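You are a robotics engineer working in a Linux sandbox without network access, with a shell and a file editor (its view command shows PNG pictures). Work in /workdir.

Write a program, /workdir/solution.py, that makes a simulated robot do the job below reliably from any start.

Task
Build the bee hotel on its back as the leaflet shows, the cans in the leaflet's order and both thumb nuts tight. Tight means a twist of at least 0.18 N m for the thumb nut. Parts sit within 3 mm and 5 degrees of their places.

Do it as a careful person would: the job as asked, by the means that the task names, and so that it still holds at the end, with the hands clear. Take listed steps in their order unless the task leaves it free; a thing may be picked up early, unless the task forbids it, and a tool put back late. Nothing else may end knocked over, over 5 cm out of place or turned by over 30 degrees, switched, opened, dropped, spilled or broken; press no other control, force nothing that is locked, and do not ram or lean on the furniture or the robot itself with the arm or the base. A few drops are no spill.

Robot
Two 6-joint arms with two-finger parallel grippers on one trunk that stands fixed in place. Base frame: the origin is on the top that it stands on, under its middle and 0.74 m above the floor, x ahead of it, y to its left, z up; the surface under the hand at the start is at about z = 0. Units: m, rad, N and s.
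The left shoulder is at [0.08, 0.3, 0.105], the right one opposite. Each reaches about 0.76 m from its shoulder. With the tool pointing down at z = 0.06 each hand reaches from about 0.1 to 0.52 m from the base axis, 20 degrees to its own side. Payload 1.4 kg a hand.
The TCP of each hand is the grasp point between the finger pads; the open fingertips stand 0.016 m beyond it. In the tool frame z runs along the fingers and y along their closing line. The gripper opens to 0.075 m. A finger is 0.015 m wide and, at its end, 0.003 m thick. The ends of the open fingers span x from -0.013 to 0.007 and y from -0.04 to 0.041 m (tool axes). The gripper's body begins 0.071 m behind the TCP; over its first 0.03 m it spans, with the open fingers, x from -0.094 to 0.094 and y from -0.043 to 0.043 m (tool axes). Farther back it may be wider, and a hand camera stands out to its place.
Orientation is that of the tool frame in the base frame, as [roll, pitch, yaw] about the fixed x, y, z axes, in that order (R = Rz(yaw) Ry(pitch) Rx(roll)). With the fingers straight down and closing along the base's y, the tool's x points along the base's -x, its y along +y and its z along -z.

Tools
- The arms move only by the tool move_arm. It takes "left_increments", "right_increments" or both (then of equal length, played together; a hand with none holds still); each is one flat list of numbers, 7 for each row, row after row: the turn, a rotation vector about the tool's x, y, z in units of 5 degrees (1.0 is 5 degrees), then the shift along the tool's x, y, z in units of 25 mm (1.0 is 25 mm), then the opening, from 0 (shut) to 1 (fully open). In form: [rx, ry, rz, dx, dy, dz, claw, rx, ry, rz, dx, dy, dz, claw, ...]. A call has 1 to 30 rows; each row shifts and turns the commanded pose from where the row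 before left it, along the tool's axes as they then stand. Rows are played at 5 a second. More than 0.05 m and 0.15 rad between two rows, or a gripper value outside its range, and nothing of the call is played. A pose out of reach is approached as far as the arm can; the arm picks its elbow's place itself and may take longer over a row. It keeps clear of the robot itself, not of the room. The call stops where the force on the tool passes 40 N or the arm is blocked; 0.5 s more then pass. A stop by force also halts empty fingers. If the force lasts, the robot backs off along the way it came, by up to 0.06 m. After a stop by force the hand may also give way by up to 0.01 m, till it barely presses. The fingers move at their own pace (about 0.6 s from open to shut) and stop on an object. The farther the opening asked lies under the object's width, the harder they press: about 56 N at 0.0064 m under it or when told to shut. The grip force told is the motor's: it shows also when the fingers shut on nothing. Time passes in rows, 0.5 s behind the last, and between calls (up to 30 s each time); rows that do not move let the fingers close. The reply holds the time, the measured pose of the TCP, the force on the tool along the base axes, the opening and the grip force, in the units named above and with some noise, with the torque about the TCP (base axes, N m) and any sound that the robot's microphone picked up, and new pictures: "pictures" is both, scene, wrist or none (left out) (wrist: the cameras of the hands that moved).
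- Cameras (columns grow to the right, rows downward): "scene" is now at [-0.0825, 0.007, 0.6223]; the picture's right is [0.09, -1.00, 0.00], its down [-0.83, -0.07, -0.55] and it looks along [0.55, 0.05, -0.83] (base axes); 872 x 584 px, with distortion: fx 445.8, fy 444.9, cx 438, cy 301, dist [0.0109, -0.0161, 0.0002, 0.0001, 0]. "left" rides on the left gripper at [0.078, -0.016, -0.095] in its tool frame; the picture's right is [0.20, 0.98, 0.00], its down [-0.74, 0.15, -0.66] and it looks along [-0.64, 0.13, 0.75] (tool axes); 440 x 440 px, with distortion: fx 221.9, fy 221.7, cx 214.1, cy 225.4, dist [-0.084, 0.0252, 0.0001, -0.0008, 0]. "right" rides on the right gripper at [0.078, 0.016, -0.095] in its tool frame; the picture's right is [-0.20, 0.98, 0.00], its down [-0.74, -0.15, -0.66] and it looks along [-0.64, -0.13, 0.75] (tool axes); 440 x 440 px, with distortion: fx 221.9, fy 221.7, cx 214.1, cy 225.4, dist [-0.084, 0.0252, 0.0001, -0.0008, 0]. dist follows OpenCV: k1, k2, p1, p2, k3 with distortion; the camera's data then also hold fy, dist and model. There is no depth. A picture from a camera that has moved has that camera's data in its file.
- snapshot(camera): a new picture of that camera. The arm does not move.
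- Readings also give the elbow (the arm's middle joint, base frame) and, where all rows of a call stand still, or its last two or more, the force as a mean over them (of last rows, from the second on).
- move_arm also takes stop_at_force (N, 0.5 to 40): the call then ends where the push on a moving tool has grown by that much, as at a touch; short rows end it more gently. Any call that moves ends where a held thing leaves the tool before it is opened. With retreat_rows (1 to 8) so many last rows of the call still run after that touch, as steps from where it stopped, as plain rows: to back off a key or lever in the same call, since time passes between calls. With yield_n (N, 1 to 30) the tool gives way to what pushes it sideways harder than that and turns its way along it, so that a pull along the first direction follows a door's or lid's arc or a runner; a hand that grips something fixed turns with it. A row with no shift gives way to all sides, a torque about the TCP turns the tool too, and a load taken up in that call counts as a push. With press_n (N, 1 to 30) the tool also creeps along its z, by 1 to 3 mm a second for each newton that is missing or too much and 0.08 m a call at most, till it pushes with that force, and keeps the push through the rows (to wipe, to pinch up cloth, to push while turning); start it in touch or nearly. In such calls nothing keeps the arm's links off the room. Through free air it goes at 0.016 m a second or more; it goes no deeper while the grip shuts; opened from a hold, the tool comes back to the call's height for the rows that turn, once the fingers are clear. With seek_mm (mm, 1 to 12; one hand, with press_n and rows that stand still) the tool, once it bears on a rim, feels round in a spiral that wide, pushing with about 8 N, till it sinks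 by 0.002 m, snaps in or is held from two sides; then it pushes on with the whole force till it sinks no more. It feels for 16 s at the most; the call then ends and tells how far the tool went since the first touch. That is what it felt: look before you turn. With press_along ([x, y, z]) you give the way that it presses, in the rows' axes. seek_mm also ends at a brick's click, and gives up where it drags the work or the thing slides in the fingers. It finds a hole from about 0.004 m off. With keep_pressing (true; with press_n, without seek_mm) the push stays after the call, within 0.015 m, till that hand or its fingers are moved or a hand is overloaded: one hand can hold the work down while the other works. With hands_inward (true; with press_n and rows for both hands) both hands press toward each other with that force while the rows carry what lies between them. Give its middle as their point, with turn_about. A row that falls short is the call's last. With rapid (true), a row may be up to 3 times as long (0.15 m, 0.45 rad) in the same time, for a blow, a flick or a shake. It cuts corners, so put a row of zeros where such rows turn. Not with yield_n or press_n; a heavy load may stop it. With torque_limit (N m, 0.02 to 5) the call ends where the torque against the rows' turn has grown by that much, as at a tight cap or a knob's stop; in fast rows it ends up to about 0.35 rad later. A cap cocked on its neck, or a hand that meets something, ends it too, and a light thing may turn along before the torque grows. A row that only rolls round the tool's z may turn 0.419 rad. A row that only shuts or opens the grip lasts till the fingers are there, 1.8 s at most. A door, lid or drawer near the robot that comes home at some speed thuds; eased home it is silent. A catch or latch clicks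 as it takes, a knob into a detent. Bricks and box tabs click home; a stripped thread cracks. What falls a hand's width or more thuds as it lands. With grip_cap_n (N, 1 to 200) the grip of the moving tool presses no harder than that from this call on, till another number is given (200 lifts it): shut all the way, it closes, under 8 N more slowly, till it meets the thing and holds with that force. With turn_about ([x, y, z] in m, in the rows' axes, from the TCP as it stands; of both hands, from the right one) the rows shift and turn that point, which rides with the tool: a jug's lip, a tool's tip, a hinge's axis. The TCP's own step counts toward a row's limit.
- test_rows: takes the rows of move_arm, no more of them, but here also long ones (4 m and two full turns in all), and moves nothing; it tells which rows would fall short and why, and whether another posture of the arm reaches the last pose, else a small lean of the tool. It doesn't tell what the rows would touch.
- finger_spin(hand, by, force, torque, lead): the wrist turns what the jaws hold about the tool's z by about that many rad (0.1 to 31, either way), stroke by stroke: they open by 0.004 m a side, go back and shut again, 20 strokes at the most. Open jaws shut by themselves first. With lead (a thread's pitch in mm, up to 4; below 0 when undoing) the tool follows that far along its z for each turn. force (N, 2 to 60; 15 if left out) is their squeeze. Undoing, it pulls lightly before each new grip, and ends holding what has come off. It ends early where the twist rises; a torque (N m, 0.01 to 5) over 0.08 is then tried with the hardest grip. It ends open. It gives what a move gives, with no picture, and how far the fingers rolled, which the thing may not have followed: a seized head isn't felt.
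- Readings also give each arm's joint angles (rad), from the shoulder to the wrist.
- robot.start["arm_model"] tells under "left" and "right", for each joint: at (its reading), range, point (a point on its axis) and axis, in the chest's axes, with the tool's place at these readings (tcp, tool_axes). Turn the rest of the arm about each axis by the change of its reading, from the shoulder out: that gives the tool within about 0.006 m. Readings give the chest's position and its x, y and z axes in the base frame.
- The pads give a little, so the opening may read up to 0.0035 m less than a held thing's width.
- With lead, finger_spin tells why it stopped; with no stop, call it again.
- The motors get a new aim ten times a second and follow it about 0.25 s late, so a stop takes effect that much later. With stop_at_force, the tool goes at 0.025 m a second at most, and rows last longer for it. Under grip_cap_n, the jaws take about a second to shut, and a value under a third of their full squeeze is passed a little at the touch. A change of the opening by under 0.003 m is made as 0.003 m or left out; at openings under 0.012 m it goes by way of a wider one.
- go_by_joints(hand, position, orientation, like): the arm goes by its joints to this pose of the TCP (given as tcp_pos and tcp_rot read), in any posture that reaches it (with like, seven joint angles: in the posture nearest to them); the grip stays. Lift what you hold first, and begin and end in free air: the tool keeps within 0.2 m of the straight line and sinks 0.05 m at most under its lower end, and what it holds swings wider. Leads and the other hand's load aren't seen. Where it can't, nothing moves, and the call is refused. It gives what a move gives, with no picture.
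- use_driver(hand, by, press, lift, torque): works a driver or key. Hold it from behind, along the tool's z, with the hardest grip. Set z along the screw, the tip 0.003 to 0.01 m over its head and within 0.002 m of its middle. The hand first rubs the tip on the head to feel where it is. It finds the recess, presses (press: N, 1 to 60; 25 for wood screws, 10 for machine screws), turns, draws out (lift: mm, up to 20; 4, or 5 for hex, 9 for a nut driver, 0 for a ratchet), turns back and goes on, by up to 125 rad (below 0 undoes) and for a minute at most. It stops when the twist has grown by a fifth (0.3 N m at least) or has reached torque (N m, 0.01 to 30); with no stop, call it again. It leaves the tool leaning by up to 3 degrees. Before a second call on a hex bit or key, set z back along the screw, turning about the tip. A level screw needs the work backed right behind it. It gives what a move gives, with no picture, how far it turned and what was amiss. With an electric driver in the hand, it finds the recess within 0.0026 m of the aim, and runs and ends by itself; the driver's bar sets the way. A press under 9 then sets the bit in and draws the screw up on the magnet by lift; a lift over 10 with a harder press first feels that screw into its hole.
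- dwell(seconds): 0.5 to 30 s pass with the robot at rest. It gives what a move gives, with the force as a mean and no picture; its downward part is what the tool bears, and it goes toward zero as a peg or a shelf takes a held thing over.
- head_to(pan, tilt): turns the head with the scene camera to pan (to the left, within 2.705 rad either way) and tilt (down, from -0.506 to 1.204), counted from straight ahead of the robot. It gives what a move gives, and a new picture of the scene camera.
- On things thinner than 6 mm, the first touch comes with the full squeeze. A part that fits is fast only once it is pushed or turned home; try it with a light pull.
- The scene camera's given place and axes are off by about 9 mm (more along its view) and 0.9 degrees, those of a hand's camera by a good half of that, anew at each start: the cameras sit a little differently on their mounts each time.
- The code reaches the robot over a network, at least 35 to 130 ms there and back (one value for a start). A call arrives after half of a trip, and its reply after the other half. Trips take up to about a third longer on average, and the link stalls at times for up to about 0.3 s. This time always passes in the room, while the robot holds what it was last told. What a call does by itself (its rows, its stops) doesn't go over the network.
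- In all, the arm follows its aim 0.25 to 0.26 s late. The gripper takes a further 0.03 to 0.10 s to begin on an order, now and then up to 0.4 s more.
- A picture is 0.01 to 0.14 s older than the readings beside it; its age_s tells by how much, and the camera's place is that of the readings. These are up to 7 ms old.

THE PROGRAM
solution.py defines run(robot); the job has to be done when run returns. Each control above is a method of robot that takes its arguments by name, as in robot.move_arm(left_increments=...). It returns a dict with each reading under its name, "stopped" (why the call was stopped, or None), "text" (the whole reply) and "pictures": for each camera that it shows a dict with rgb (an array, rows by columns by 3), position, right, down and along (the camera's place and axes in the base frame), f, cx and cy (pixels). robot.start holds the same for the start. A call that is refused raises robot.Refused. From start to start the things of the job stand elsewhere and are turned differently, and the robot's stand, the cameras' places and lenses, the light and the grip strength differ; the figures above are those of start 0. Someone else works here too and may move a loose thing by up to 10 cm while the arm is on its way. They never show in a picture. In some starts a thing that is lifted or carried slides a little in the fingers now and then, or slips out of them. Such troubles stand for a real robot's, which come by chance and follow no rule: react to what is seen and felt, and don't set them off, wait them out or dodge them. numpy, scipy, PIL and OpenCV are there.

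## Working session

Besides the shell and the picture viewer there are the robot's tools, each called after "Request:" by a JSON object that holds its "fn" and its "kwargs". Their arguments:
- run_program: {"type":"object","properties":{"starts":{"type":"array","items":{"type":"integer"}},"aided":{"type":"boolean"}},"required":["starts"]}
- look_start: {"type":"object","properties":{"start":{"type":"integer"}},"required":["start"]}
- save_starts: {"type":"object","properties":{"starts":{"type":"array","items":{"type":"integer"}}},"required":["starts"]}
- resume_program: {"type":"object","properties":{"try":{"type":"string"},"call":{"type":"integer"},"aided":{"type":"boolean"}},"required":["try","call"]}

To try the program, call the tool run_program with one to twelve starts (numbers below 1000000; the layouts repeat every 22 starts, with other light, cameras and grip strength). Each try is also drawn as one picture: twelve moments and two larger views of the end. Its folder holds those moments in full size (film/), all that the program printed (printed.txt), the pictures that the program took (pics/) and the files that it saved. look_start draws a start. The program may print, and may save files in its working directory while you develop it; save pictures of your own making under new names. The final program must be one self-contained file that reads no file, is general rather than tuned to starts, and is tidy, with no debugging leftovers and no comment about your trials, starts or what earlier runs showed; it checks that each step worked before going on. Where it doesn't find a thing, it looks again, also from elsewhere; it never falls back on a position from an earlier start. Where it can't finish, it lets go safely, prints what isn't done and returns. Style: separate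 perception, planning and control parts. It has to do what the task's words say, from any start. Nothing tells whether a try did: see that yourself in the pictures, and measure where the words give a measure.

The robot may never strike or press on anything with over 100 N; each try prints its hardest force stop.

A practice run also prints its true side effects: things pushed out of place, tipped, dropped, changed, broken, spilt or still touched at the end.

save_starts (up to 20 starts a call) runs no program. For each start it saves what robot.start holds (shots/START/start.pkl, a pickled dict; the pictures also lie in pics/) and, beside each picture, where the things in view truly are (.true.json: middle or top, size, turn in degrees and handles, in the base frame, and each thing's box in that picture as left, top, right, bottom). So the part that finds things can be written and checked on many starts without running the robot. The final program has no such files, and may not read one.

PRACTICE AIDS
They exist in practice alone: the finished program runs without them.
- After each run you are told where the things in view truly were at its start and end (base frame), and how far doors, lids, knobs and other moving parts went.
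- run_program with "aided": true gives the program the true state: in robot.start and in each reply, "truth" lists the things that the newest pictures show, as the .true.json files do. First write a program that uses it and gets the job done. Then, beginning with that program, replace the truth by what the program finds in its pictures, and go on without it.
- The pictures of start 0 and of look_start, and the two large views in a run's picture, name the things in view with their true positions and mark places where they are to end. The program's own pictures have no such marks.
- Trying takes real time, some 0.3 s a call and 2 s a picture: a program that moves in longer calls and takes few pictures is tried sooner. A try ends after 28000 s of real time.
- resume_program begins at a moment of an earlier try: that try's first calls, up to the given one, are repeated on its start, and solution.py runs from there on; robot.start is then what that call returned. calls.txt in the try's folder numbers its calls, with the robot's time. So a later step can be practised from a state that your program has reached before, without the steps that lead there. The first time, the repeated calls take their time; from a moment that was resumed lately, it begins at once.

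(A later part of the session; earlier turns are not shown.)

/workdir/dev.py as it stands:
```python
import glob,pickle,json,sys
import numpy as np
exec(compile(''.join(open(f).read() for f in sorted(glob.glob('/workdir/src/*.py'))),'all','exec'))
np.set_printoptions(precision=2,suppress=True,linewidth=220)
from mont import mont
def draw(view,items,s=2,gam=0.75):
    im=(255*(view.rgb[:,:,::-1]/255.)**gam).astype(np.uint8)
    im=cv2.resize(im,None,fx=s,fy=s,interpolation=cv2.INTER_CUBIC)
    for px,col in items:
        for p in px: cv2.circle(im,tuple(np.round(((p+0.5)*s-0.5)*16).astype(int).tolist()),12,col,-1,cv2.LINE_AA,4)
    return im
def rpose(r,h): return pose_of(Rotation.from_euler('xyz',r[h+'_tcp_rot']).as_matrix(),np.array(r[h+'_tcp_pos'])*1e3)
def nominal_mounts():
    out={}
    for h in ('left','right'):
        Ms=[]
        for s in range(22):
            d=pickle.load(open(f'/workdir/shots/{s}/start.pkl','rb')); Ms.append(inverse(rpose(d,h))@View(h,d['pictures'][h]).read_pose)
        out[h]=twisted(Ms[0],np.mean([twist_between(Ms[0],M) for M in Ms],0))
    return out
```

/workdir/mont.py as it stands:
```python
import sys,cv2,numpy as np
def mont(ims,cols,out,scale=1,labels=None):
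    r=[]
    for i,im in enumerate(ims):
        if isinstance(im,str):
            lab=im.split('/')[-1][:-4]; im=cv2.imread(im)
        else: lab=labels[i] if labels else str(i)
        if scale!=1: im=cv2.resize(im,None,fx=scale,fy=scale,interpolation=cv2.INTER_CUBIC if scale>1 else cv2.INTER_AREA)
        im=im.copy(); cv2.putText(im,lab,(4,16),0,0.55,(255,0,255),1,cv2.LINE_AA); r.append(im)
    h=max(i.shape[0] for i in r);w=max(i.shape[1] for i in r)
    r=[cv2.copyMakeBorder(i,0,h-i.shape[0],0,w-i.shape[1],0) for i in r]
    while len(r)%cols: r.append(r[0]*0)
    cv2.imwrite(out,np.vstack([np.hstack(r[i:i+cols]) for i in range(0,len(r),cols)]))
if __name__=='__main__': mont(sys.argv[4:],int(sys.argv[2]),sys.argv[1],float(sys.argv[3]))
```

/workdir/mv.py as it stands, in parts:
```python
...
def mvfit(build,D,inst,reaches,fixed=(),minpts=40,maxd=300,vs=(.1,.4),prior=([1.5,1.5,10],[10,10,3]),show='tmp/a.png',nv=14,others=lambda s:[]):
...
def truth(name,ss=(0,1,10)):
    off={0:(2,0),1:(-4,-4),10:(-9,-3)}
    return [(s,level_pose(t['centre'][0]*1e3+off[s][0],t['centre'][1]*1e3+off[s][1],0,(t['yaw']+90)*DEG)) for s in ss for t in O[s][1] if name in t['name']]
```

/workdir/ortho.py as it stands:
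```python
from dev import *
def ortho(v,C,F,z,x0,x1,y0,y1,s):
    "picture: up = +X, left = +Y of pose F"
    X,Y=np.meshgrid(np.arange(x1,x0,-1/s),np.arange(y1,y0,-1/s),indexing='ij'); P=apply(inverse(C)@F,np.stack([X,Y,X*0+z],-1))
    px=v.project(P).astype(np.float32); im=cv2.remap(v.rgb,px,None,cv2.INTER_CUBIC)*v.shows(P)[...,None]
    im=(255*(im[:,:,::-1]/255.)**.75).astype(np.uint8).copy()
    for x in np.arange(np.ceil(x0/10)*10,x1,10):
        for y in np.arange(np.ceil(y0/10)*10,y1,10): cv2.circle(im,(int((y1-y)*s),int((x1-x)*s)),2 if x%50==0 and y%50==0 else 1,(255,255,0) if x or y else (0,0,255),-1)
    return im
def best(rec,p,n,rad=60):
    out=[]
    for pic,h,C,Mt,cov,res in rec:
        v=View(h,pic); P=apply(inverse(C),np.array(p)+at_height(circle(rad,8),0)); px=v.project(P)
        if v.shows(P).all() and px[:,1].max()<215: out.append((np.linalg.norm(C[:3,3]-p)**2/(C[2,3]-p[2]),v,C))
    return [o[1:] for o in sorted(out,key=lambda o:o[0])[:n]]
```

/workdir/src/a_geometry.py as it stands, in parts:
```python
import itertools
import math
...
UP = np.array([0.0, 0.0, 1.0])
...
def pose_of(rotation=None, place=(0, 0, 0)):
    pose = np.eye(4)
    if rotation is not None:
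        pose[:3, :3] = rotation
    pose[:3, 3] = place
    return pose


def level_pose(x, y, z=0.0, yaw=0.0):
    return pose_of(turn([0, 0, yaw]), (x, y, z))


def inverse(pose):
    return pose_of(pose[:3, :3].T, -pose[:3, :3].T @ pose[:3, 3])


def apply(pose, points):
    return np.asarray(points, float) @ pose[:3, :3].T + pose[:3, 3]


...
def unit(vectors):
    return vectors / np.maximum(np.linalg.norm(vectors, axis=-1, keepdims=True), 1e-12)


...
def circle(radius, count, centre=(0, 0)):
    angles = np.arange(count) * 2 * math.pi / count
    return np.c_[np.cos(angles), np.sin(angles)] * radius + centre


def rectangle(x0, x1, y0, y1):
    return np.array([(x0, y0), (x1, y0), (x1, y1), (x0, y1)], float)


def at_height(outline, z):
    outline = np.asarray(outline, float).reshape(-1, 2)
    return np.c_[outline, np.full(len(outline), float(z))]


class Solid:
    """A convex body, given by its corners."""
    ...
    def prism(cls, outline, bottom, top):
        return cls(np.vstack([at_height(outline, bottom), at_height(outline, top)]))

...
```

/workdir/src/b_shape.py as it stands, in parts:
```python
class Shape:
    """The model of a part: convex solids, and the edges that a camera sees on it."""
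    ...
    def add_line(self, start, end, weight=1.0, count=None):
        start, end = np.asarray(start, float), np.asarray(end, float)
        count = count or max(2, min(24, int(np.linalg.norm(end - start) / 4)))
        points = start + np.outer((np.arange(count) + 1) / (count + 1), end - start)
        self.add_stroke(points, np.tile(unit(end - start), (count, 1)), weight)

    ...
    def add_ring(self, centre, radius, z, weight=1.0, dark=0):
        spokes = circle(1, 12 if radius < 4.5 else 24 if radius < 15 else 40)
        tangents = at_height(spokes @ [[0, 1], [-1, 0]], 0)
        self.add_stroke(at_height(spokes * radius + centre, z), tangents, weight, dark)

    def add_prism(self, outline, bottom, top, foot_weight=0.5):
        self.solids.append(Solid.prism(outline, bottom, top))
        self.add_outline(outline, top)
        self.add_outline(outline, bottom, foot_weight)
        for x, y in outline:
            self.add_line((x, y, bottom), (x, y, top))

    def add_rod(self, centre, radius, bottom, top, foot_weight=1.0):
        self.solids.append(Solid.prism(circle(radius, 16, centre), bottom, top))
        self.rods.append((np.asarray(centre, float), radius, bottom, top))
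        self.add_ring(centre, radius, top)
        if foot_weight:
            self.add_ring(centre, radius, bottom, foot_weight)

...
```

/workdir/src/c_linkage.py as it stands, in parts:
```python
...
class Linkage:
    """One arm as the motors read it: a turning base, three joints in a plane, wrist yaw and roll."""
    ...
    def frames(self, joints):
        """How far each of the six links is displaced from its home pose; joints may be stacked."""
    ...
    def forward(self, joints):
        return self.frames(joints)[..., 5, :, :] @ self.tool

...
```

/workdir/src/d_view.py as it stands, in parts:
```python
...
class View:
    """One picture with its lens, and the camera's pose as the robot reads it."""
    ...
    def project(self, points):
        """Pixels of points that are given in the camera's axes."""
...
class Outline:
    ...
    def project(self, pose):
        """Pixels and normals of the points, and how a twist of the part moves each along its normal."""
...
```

View /workdir/tmp/a.png

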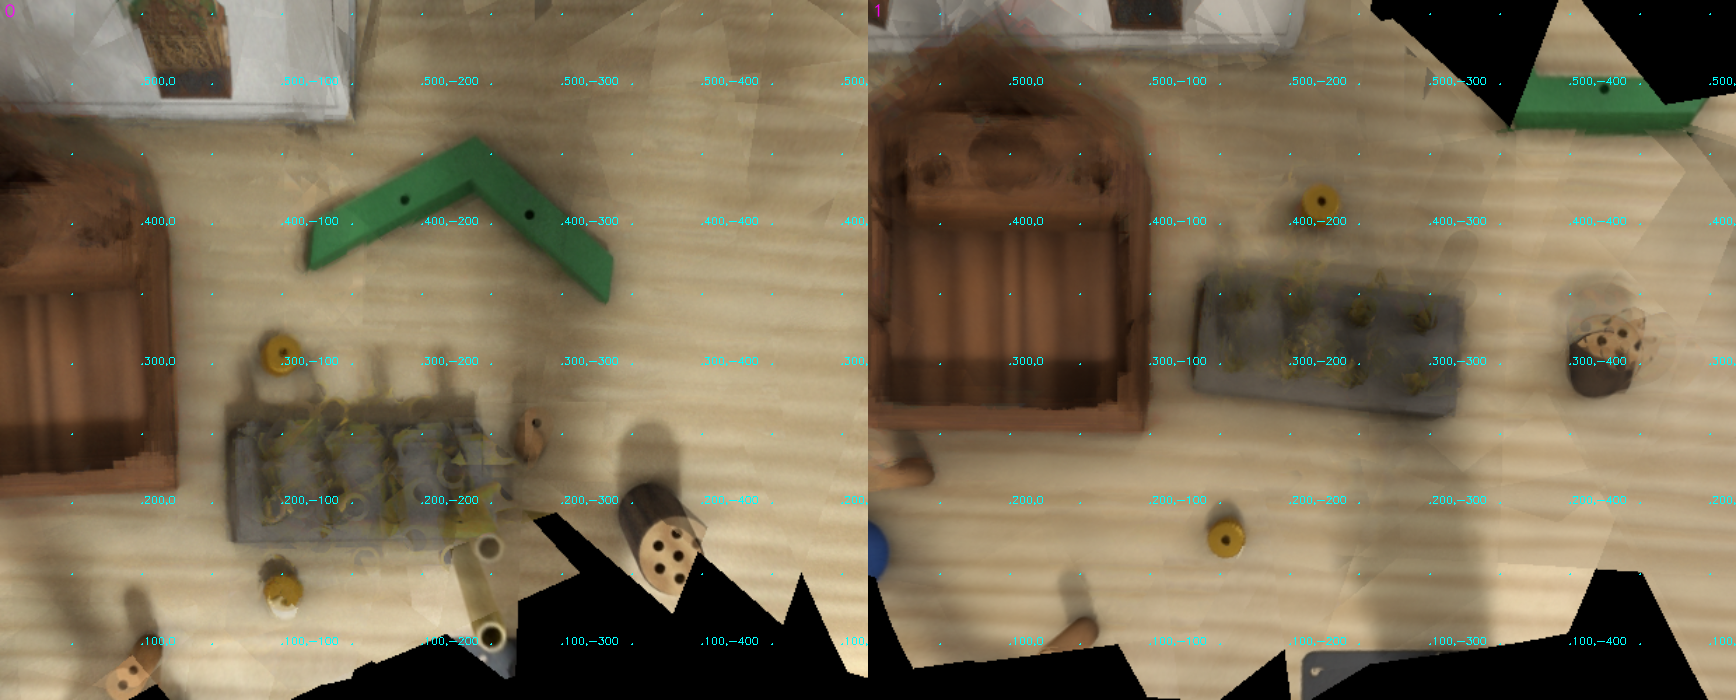

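```bash
cd /workdir; cat > an19.py <<'E'
from mv import *
R=[5,4,4,3,3,2,2,1.5,1.5,1,1]; ims=[]
def roof(d):
    s=Shape(); a,b,w,k=d['a'],d['b'],d['w'],d['k']
    ol=[(a,0),(a-k*w,w),(b-k*w,w),(b,0),(b-k*w,-w),(a-k*w,-w)]
    for q in (ol[:4],ol[3:]+ol[:1]): s.solids.append(Solid.prism(q,0,d['h']))
    for z in (d['h'],0):
        for i in range(6): s.add_line((*ol[i],z),(*ol[(i+1)%6],z),count=6 if i in(1,4) else 20)
    for y in (-1,1): s.add_ring((0,y*d['y']),d['r'],d['h'],dark=1)
    return s
D,P,i=mvfit(roof,dict(a=49.5,b=18,w=107,k=.7,h=10,y=45,r=3.7),[(0,level_pose(412,-233,1,-6.4*DEG))],R,minpts=100); ims+=i
def nut(d):
    s=Shape(); s.add_rod((0,0),d['r'],d['b'],d['h']); s.add_ring((0,0),d['ri'],d['h'],dark=1); return s
D,P,i=mvfit(nut,dict(r=13,b=4,h=14,ri=3),[(0,level_pose(307,-98,1)),(1,level_pose(416,-222,-2.5))],R,minpts=30,maxd=260,prior=([1,1,10],[10,10,.4])); ims+=i
def cork(d):
    s=Shape(); s.add_rod((0,0),d['r'],0,d['h']); s.add_ring((0,0),d['ri'],d['h'],dark=1); return s
D,P,i=mvfit(cork,dict(r=10.5,h=45,ri=3),[(0,level_pose(246,-277,1))],R,minpts=30,maxd=300,prior=([1,1,10],[10,10,1])); ims+=i
def log(d):
    s=Shape(); s.add_rod((0,0),d['r'],0,d['h']); s.add_ring((0,0),d['ri'],d['h'],dark=1); return s
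D,P,i=mvfit(log,dict(r=23,h=54,ri=3.5),truth('log',(0,1)),R,minpts=30,maxd=300,prior=([1,1,10],[10,10,2])); ims+=i
def can(d):
    s=Shape(); s.add_rod((0,0),d['r'],0,d['h']); s.add_ring((0,0),d['ri'],d['h'],dark=1); return s
D,P,i=mvfit(can,dict(r=26.5,h=72,ri=24.5),truth('nesting',(0,1))[1:4],R,minpts=50,maxd=300,prior=([1,1,10],[10,10,2])); ims+=i[:4]
def stand(d):
    s=Shape(); s.add_prism(rectangle(-d['w'],d['w'],-d['l'],d['l']),0,d['h'])
    for x in (-1,1): s.add_prism(rectangle(x*d['p']-d['t'],x*d['p']+d['t'],-d['L'],d['L']),d['b'],d['H'])
    return s
inst=[]
for s in (0,1,10):
    c=[p for _,p in truth('divider',(s,))]; inst.append((s,pose_of(c[0][:3,:3],np.mean([p[:3,3] for p in c],0))))
blk=lambda s:[(Solid.prism(rectangle(-28,28,-84,84),0,62),truth('cane block',(s,))[0][1])]
D,P,i=mvfit(stand,dict(w=46,l=50,h=24,p=26,t=4,L=89,b=8,H=53),inst[:2],R,minpts=150,others=blk); ims+=i
mont(ims,5,'tmp/a.png')
E
python3 an19.py
```

```text
score [0.81 0.89 0.92] 8 a=52.14(0.16) b=20.33(0.11) w=107.83(0.19) k=0.70(0.00) h=13.75(0.10) y=44.98(0.09) r=3.28(0.04)
 strokes 0:0.96 1:0.97 2:0.79 3:0.57 4:0.81 5:0.95 8:0.93 9:0.91 10:0.85 12:0.96 13:0.95
   0 8 [ 411.72 -233.12   -3.28] d [-0.28 -0.12 -4.28] up [ 0.95 -0.46] yaw -6.3
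score [0.7  0.78 0.82] 19 r=12.93(0.03) b=3.39(0.40) h=12.14(0.38) ri=2.97(0.05)
 strokes 0:0.81 1:0.79 2:0.62 3:0.83 4:0.92
   0 13 [ 306.07 -100.32    1.19] d [-0.93 -2.32  0.19] up [-0.06 -0.92] yaw -0.0
   1 6 [ 415.48 -224.13   -2.77] d [-0.52 -2.13 -0.27] up [-0.2  -0.52] yaw -0.0
score [0.62 0.7  0.74] 8 r=10.35(0.04) h=42.90(0.27) ri=2.52(0.05)
 strokes 0:0.46 1:0.73 2:0.91 3:0.82 4:0.81
   0 8 [ 243.39 -277.04    1.15] d [-2.61 -0.04  0.15] up [ 0.83 -0.76] yaw 0.0
score [0.6  0.82 0.86] 17 r=22.79(0.04) h=50.44(0.17) ri=2.78(0.04)
 strokes 0:0.68 1:0.87 2:0.85 3:0.78 4:0.80
   0 6 [ 189.   -366.41    0.39] d [-3.    2.59  0.39] up [-0.47 -1.17] yaw -27.0
   1 11 [ 300.58 -423.18   -0.98] d [-2.42 -1.18 -0.98] up [ 1.62 -0.99] yaw 18.1
score [0.54 0.6  0.66] 26 r=25.77(0.03) h=69.90(0.14) ri=24.95(0.04)
 strokes 0:0.49 1:0.79 2:0.46 3:0.79 4:0.75
   0 14 [214.9  244.78   3.84] d [-0.1   0.78  3.84] up [ 0.46 -0.66] yaw -29.0
   0 3 [141.37 390.73   3.69] d [-0.63  1.73  3.69] up [ 1.23 -1.16] yaw -42.0
   1 9 [163.95 119.29   1.94] d [0.95 1.29 1.94] up [-0.15 -0.24] yaw 4.3
score [0.64 0.71 0.77] 16 w=45.12(0.07) l=50.21(0.06) h=21.83(0.13) p=25.90(0.04) t=4.08(0.02) L=88.61(0.10) b=9.04(0.20) H=52.21(0.15)
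 strokes 0:0.68 1:0.57 2:0.69 3:0.75 4:0.44 6:0.50 7:0.71 8:0.62 11:0.74 12:0.55 13:0.86 14:0.62 15:0.68 16:0.38 18:0.59 19:0.78 20:0.72 21:0.61 22:0.83 23:0.72 24:0.59 25:0.68 26:0.49 27:0.69 28:0.70 30:0.67
   0 9 [417.59 340.91   0.84] d [0.59 0.41 0.84] up [ 0.63 -0.39] yaw -0.0
   1 7 [460.73 263.02  -2.38] d [ 0.23  0.52 -2.38] up [ 0.49 -0.18] yaw 12.6
```

View /workdir/tmp/a.png

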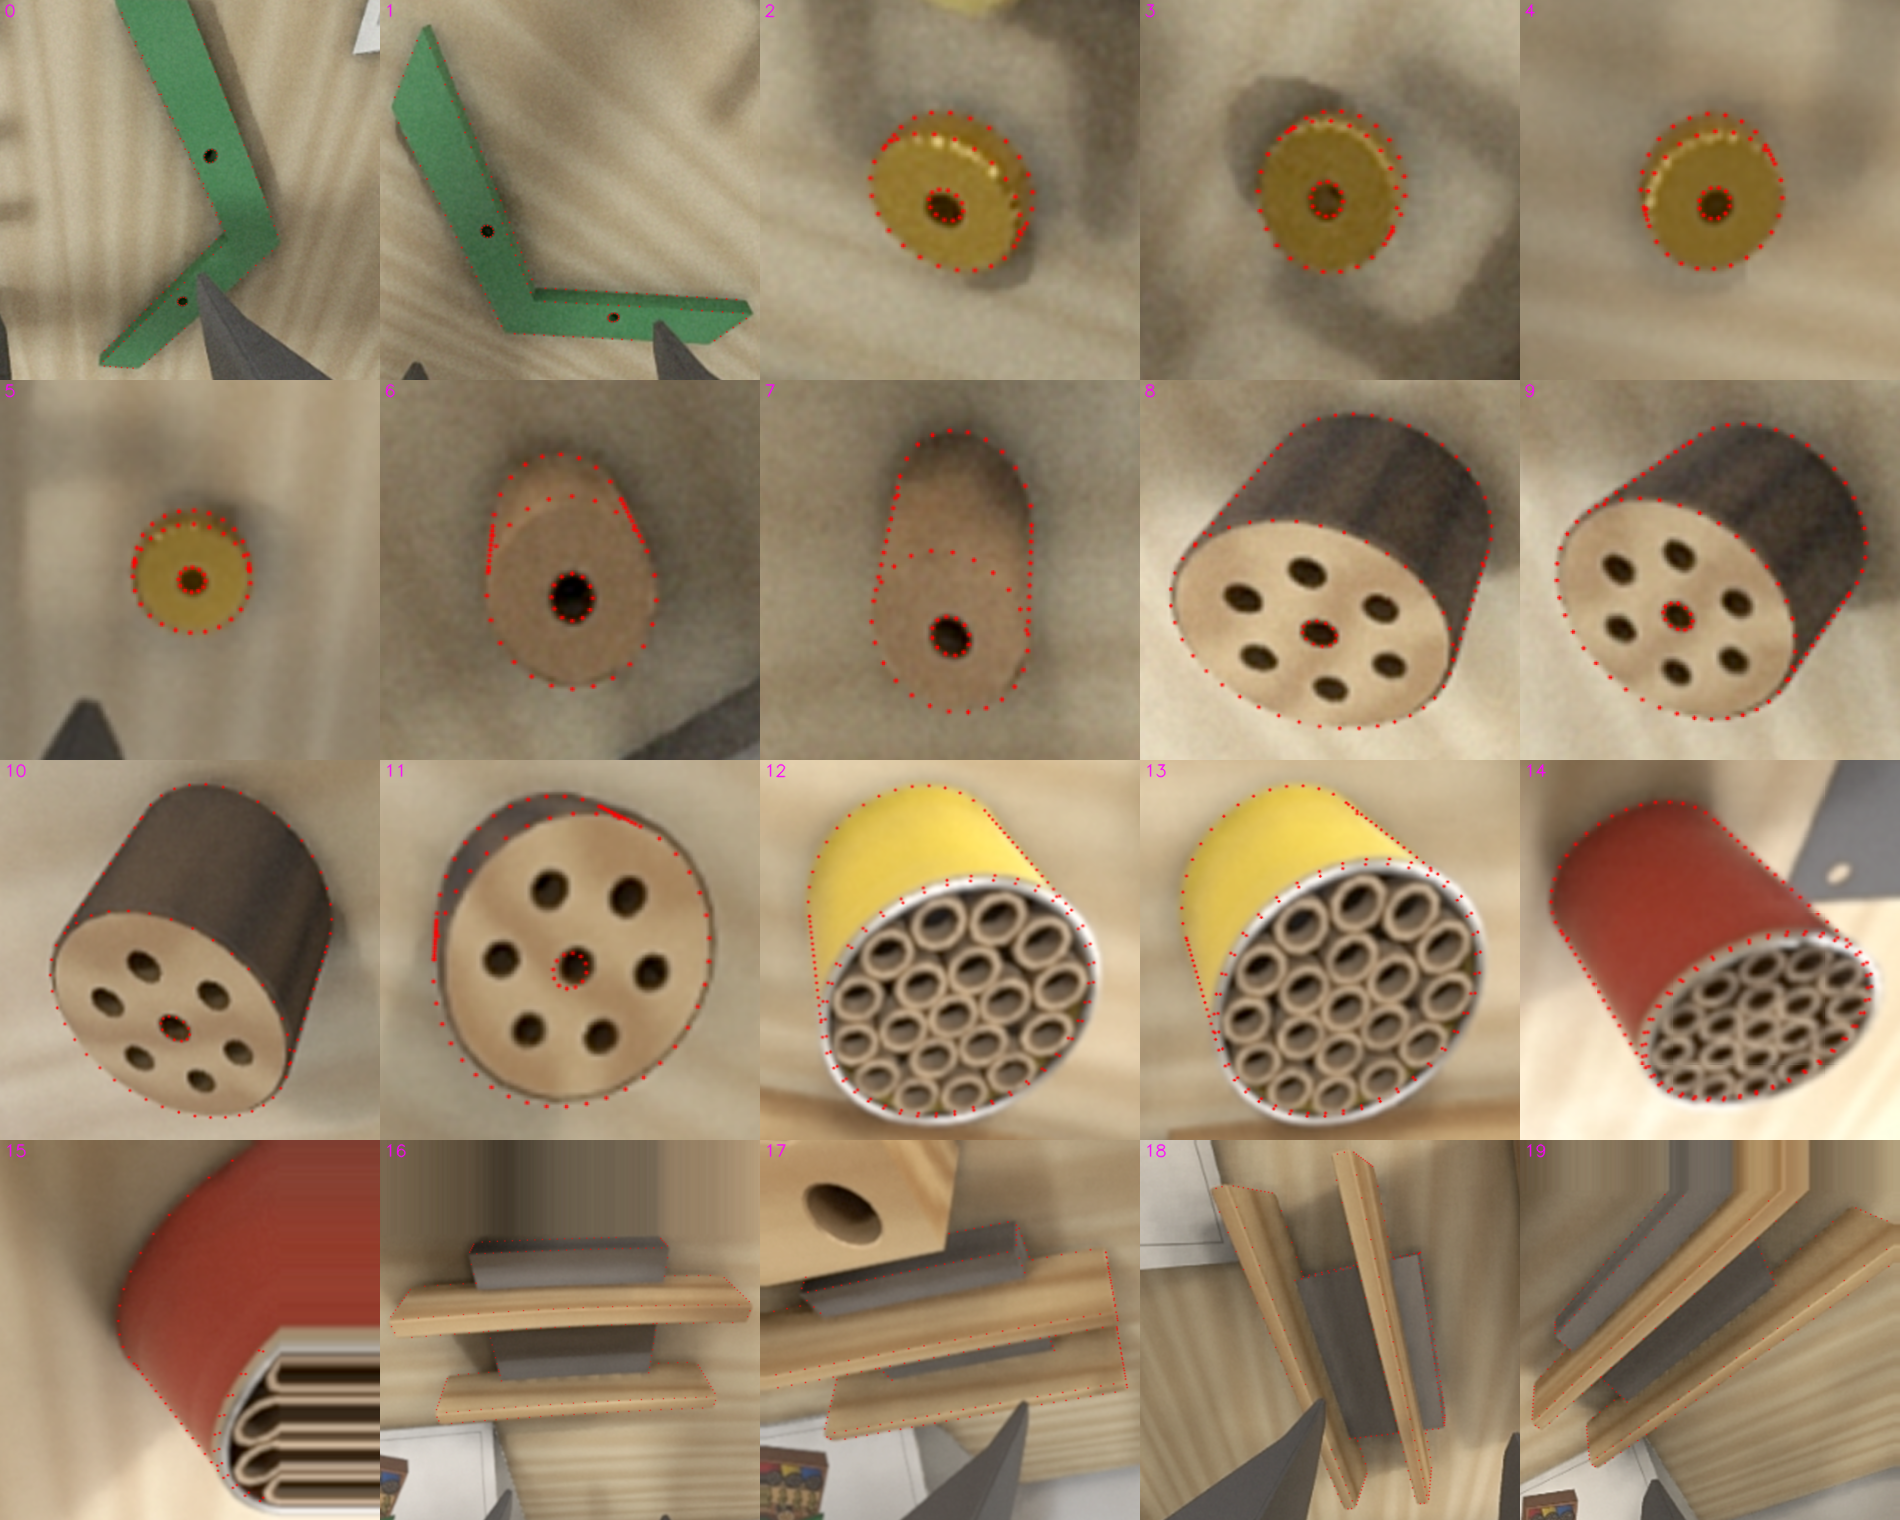

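```bash
cd /workdir; cat > src/b_shape.py <<'E'


class Shape:
    """The model of a thing: convex solids, and the edges and coloured spots that a camera sees on it."""

    def __init__(self):
        self.solids, self.rods, self.strokes = [], [], []
        self.spots, self.normals, self.paints = np.zeros((0, 3)), np.zeros((0, 3)), np.zeros(0, str)

    def add_spots(self, points, normals, paint):
        points = np.reshape(points, (-1, 3))
        self.spots = np.vstack([self.spots, points])
        self.normals = np.vstack([self.normals, np.broadcast_to(normals, points.shape)])
        self.paints = np.r_[self.paints, [paint] * len(points)]

    def keep_spots(self, keep):
        self.spots, self.normals, self.paints = self.spots[keep], self.normals[keep], self.paints[keep]

    def add_line(self, start, end, weight=1.0):
        start, end = np.asarray(start, float), np.asarray(end, float)
        count = max(2, min(20, int(np.linalg.norm(end - start) / 4)))
        points = start + np.outer((np.arange(count) + 1) / (count + 1), end - start)
        self.strokes.append((points, np.tile(unit(end - start), (count, 1)), weight, 0))

    def add_path(self, corners, z, weight=1.0):
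        corners = at_height(corners, z)
        for start, end in zip(corners, corners[1:]):
            self.add_line(start, end, weight)

    def add_ring(self, centre, radius, z, weight=1.0, dark=0):
        """dark is 1 for a hole seen from above and -1 for one seen from below."""
        spokes = circle(1, 12 if radius < 4.5 else 20 if radius < 15 else 36)
        tangents = at_height(spokes @ [[0, 1], [-1, 0]], 0)
        self.strokes.append((at_height(spokes * radius + centre, z), tangents, weight, dark))

    def add_hole(self, centre, radius, z, paint="hole"):
        self.add_ring(centre, radius, z, dark=1)
        self.keep_spots(np.linalg.norm(self.spots - (*centre, z), axis=1) > radius + 1.5)
        self.add_spots(at_height(circle(radius * 0.35, 3, centre), z), UP, paint)

    def add_slab(self, outline, bottom, top, paint, pitch=20):
        """A prism with coloured spots, but without edges. The outline runs anticlockwise."""
        outline = np.asarray(outline, float)
        self.solids.append(Solid.prism(outline, bottom, top))
        centre = outline.mean(0)
        for start, end in zip(outline, np.roll(outline, -1, 0)):
            count = max(1, int(np.linalg.norm(end - start) / pitch))
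            along = start + np.outer((np.arange(count) + 0.5) / count, end - start)
            outward = unit(end - start) @ [[0, -1], [1, 0]]
            self.add_spots(at_height(along - outward * min(4, (start - centre) @ outward), top), UP, paint)
            for share in (0.3, 0.75):
                self.add_spots(at_height(along, bottom + (top - bottom) * share), (*outward, 0), paint)

    def add_walls(self, outline, bottom, top, foot_weight=0.3):
        """The edges of a prism."""
        self.add_path([*outline, outline[0]], top)
        self.add_path([*outline, outline[0]], bottom, foot_weight)
        for x, y in outline:
            self.add_line((x, y, bottom), (x, y, top))

    def add_box(self, depth, length, height, paint, foot=0.0, foot_weight=0.3, pitch=20):
        outline = rectangle(-depth / 2, depth / 2, -length / 2, length / 2)
        self.add_slab(outline, 0, height, paint, pitch)
        self.add_walls(outline, foot, height, foot_weight)

    def add_rod(self, radius, bottom, top, paint, end_paint=None, centre=(0, 0), end_weights=(0.6, 1.0)):
        self.solids.append(Solid.prism(circle(radius, 16, centre), bottom, top))
        self.rods.append((np.asarray(centre, float), radius, bottom, top))
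        for z, weight in zip((bottom, top), end_weights):
            if weight:
                self.add_ring(centre, radius, z, weight)
        if paint:
            for share in np.linspace(0.15, 0.85, 3) if top - bottom > 20 else [0.5]:
                self.add_spots(at_height(circle(radius, 12, centre), bottom + (top - bottom) * share),
                               at_height(circle(1, 12), 0), paint)
            self.add_spots(at_height(circle(radius * 0.78, 10, centre), top), UP, end_paint or paint)

    def with_contents(self, contents):
        """This shape together with others, given as (shape, pose in it), for searching."""
        whole = Shape()
        for shape, pose in [(self, np.eye(4)), *contents]:
            whole.solids += [Solid(apply(pose, solid.corners)) for solid in shape.solids]
            whole.rods += [(apply(pose, (*centre, 0))[:2], radius, bottom + pose[2, 3], top + pose[2, 3])
                           for centre, radius, bottom, top in shape.rods]
            whole.strokes += [(apply(pose, points), tangents @ pose[:3, :3].T, weight, dark)
                              for points, tangents, weight, dark in shape.strokes]
            whole.spots = np.vstack([whole.spots, apply(pose, shape.spots)])
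            whole.normals = np.vstack([whole.normals, shape.normals @ pose[:3, :3].T])
            whole.paints = np.r_[whole.paints, shape.paints]
        return whole

    def corners(self):
        return np.vstack([solid.corners for solid in self.solids])

    def edges(self, eye):
        """Points, tangents, weights, dark sides and stroke numbers of all edges, seen from eye."""
        strokes = list(self.strokes)
        for centre, radius, bottom, top in self.rods:
            away = eye[:2] - centre
            half = math.acos(min(1.0, radius / max(np.linalg.norm(away), 1e-6)))
            count = max(3, int((top - bottom) / 4))
            heights = bottom + (top - bottom) * (np.arange(count) + 1) / (count + 1)
            for angle in math.atan2(away[1], away[0]) + np.array([-half, half]):
                rim = centre + radius * np.array([math.cos(angle), math.sin(angle)])
                strokes.append((np.c_[np.tile(rim, (count, 1)), heights], np.tile(UP, (count, 1)), 1.0, 0))
        sizes = [len(stroke[0]) for stroke in strokes]
        return (np.vstack([stroke[0] for stroke in strokes]), np.vstack([stroke[1] for stroke in strokes]),
                np.repeat([stroke[2] for stroke in strokes], sizes),
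                np.repeat([stroke[3] for stroke in strokes], sizes), np.repeat(np.arange(len(strokes)), sizes))
E
cat > src/b_things.py <<'E'


# ======================================================================================
# The kit. A thing's origin is the middle of its foot; the frame's x points to the gable.
# ======================================================================================

FLOOR, WALL, SHELF, STUD_TOP = 11.0, 56.0, 42.7, 76.8       # heights in the frame
SLOTS = (-54.8, 11.2)
CORK_HOLES = ((33.9, 53.9), (33.9, -53.9))
LOG_HOLE = (45.8, 0.0)
STUDS = ((87.3, 45.0), (87.3, -45.0))
CAN_SPOTS = ((-86.8, 55.8), (-86.8, 0.0), (-86.8, -55.8))   # left to right, as the leaflet draws them
BLOCK_HOLES = [(x * 13.45, y * 21.0) for x in (1, -1) for y in (3, 1, -1, -3)]
RACK_HOLES = [(x * 21.0, y * 22.0, 6.0) for x in (1, -1) for y in (3, 1, -1, -3)]
STAND_SLOTS = [(-26.0, 0.0, 8.0), (26.0, 0.0, 8.0)]
ROOF_THICKNESS = 14.0
CAN_COLOURS = ("red", "yellow", "blue")


def frame_shape():
    shape = Shape()
    outer = np.array([(-126.5, -97), (58.2, -97), (126, 0), (58.2, 97), (-126.5, 97)])
    inner = np.array([(-114.8, -84.8), (51.7, -84.8), (111.5, 0), (51.7, 84.8), (-114.8, 84.8)])
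    for i in range(5):
        shape.add_slab([outer[i - 1], outer[i], inner[i], inner[i - 1]], 0, WALL, "cedar", 45)
    shape.add_slab(inner, 0, FLOOR, "cedar", 45)
    shape.add_slab(rectangle(16.5, 74, -70.3, 70.3), 0, SHELF, "cedar", 45)
    shape.add_walls(outer, 1.5, WALL)
    shape.add_path(inner[1:4], WALL)
    shape.add_path(inner[[4, 0]], WALL)
    shape.add_line((74, -45, SHELF), (74, 45, SHELF))
    for side in (-1, 1):
        cheeks = [slot + half for slot in SLOTS for half in (-4.35, 4.35)]
        notches = zip(np.repeat(cheeks, 2), side * np.array([84.8, 89.8, 89.8, 84.8] * 2))
        shape.add_path([(-114.8, side * 84.8), *notches, (51.7, side * 84.8)], WALL)
        for x in cheeks:
            shape.add_line((x, side * 84.8, FLOOR), (x, side * 84.8, WALL), 0.5)
        shape.add_line((16.5, side * 70.3, SHELF), (55, side * 70.3, SHELF))
    for centre, radius in zip((*CORK_HOLES, LOG_HOLE), (10.95, 10.95, 23.65)):
        shape.add_ring(centre, radius, SHELF)
    for stud in STUDS:
        shape.add_rod(3.05, WALL, STUD_TOP, None, centre=stud, end_weights=(0, 1))
    return shape


def box_shape(depth, length, height, paint, **options):
    shape = Shape()
    shape.add_box(depth, length, height, paint, **options)
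    return shape


def block_shape():
    shape = box_shape(56.2, 168, 62, "pine", foot=1.5)
    for hole in BLOCK_HOLES:
        shape.add_hole(hole, 8.47, 62)
    return shape


def cane_shape():
    shape = Shape()
    shape.add_rod(7.75, 1, 72, "bamboo", end_weights=(0.6, 0.3))
    shape.add_hole((0, 0), 4.85, 72)
    return shape


def can_shape(colour):
    shape = Shape()
    shape.add_rod(26.2, 1.5, 72, colour, "reeds", end_weights=(0.6, 0))
    shape.add_ring((0, 0), 25.0, 72, dark=1)
    return shape


def cork_shape():
    shape = Shape()
    shape.add_rod(10.35, 2, 45, "cork")
    shape.add_hole((0, 0), 2.5, 45)
    return shape


def log_shape():
    shape = Shape()
    shape.add_rod(22.8, 3.5, 54, "bark", "pine")
    shape.add_hole((0, 0), 2.8, 54)
    return shape


def roof_shape():
    shape = Shape()
    outline = np.array([(52.1, 0), (-23.4, 107.8), (-55.2, 107.8), (20.3, 0), (-55.2, -107.8), (-23.4, -107.8)])
    shape.add_slab(outline[:4], 0, ROOF_THICKNESS, "green")
    shape.add_slab(outline[[3, 4, 5, 0]], 0, ROOF_THICKNESS, "green")
    shape.add_walls(outline, 0, ROOF_THICKNESS, 0.6)
    for _, y in STUDS:
        shape.add_hole((0, y), 3.3, ROOF_THICKNESS)
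    return shape


def nut_shape():
    shape = Shape()
    shape.add_rod(12.95, 5.2, 14, "brass")
    shape.add_hole((0, 0), 3.0, 14)
    return shape


# ======================================================================================
# The robot's body. The gripper is given in the tool's axes, x towards its camera.
# ======================================================================================

FINGERTIP = 16.0
FULL_OPENING = 75.0


@functools.lru_cache(maxsize=None)
def gripper_solids(opening):
    """Two tips, two finger roots, the rail, the motor and the camera."""
    def finger(side, sections):
        return Solid([(x, side * (opening / 2 + y), z) for z, back, thickness in sections
                      for x, y in ((7.5, 0), (7.5, thickness), (back, 0), (back, thickness / 2))])

    tips = [finger(side, [(FINGERTIP, -5, 2.8), (-13.5, -30, 7.6)]) for side in (-1, 1)]
    roots = [finger(side, [(-13.5, -30, 7.6), (-52, -64, 25), (-71, -70, 25)]) for side in (-1, 1)]
    return (*tips, *roots, Solid.prism(rectangle(-78, 0, -52, 52), -100, -68),
            Solid.prism(circle(36, 8, (-44, 0)), -200, -100),
            Solid([(x, y, z) for y in (-42, 42) for x, z in ((62, -78), (98, -108), (80, -135), (-10, -125), (-10, -100))]))


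def finger_shape(hand, opening):
    """The edges by which a hand's camera sees its own fingers."""
    shape, near = Shape(), -1 if hand == "left" else 1
    for side, outer, inner in (
            (near, [(6.6, 2.8, 14), (6.7, 7.6, -13.4), (6.7, 25.2, -55.6), (6.4, 25.3, -63.8)], (-0.6, 2.5)),
            (-near, [(6.6, 3.0, 14), (7.1, 7.4, -13.7), (6.7, 23.1, -50.3), (5.3, 24.7, -63.3)], (-0.3, 2.5))):
        for path in (outer, [(-6.0, inner[0], 12), (-52.8, inner[1], -40)]):
            corners = (np.array(path) + (0, opening / 2, 0)) * (1, side, 1)
            for start, end in zip(corners, corners[1:]):
                shape.add_line(start, end)
    return shape


def arm_solids(linkage):
    """Hulls round the links at their home pose, each with the number of the joint that carries it."""
    def hull(*balls):
        ball = np.vstack([at_height(circle(1, 8), 0), at_height(circle(0.65, 4), 0.9), at_height(circle(0.65, 4), -0.9)])
        return Solid(np.vstack([centre + radius * ball for centre, radius in balls]))

    foot, shoulder, elbow, knuckle, yaw, _ = linkage.pivots
    back = unit(np.cross(knuckle - elbow, linkage.axes[2]))
    return [(0, hull((foot - 35 * UP, 48), (foot, 48), (shoulder, 48))), (1, hull((shoulder, 40), (elbow, 44))),
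            (2, hull((elbow, 46), (elbow + 60 * back + 0.25 * (knuckle - elbow), 44))),
            (2, hull((elbow + 60 * back + 0.25 * (knuckle - elbow), 38), (knuckle, 40))),
            (3, hull((knuckle, 40), (yaw, 36)))]
E
sed -i 's/^import itertools/import functools\nimport itertools/' src/a_geometry.py
cat > t2.py <<'E'
from dev import *
ims=[]
for s in (12,18):
  d=pickle.load(open(f'shots/{s}/start.pkl','rb')); v=View('scene',d['pictures']['scene']); im=(255*(v.rgb[:,:,::-1]/255.)**.7).astype(np.uint8).copy(); C=inverse(v.read_pose)
  for h in ('left','right'):
    L=Linkage(d,h); q=np.array(d[h+'_joint angles'])[JOINTS]; F=L.frames(q)
    for T,so in [(F[k],so) for k,so in arm_solids(L)]+[(L.forward(q),so) for so in gripper_solids(75)]:
        cv2.polylines(im,[cv2.convexHull(v.project(apply(C@T,so.corners)).astype(np.int32))],True,(0,255,0),1,cv2.LINE_AA)
  for x in range(-100,101,50):
    for y in range(-450,451,50): cv2.circle(im,tuple(v.project(apply(C,(x,y,0))).astype(int).tolist()),2,(0,0,255) if x else (255,0,0),-1)
  ims.append(im)
mont(ims,2,'tmp/a.png',1.1)
E
python3 t2.py
```

```text
(no output)
```

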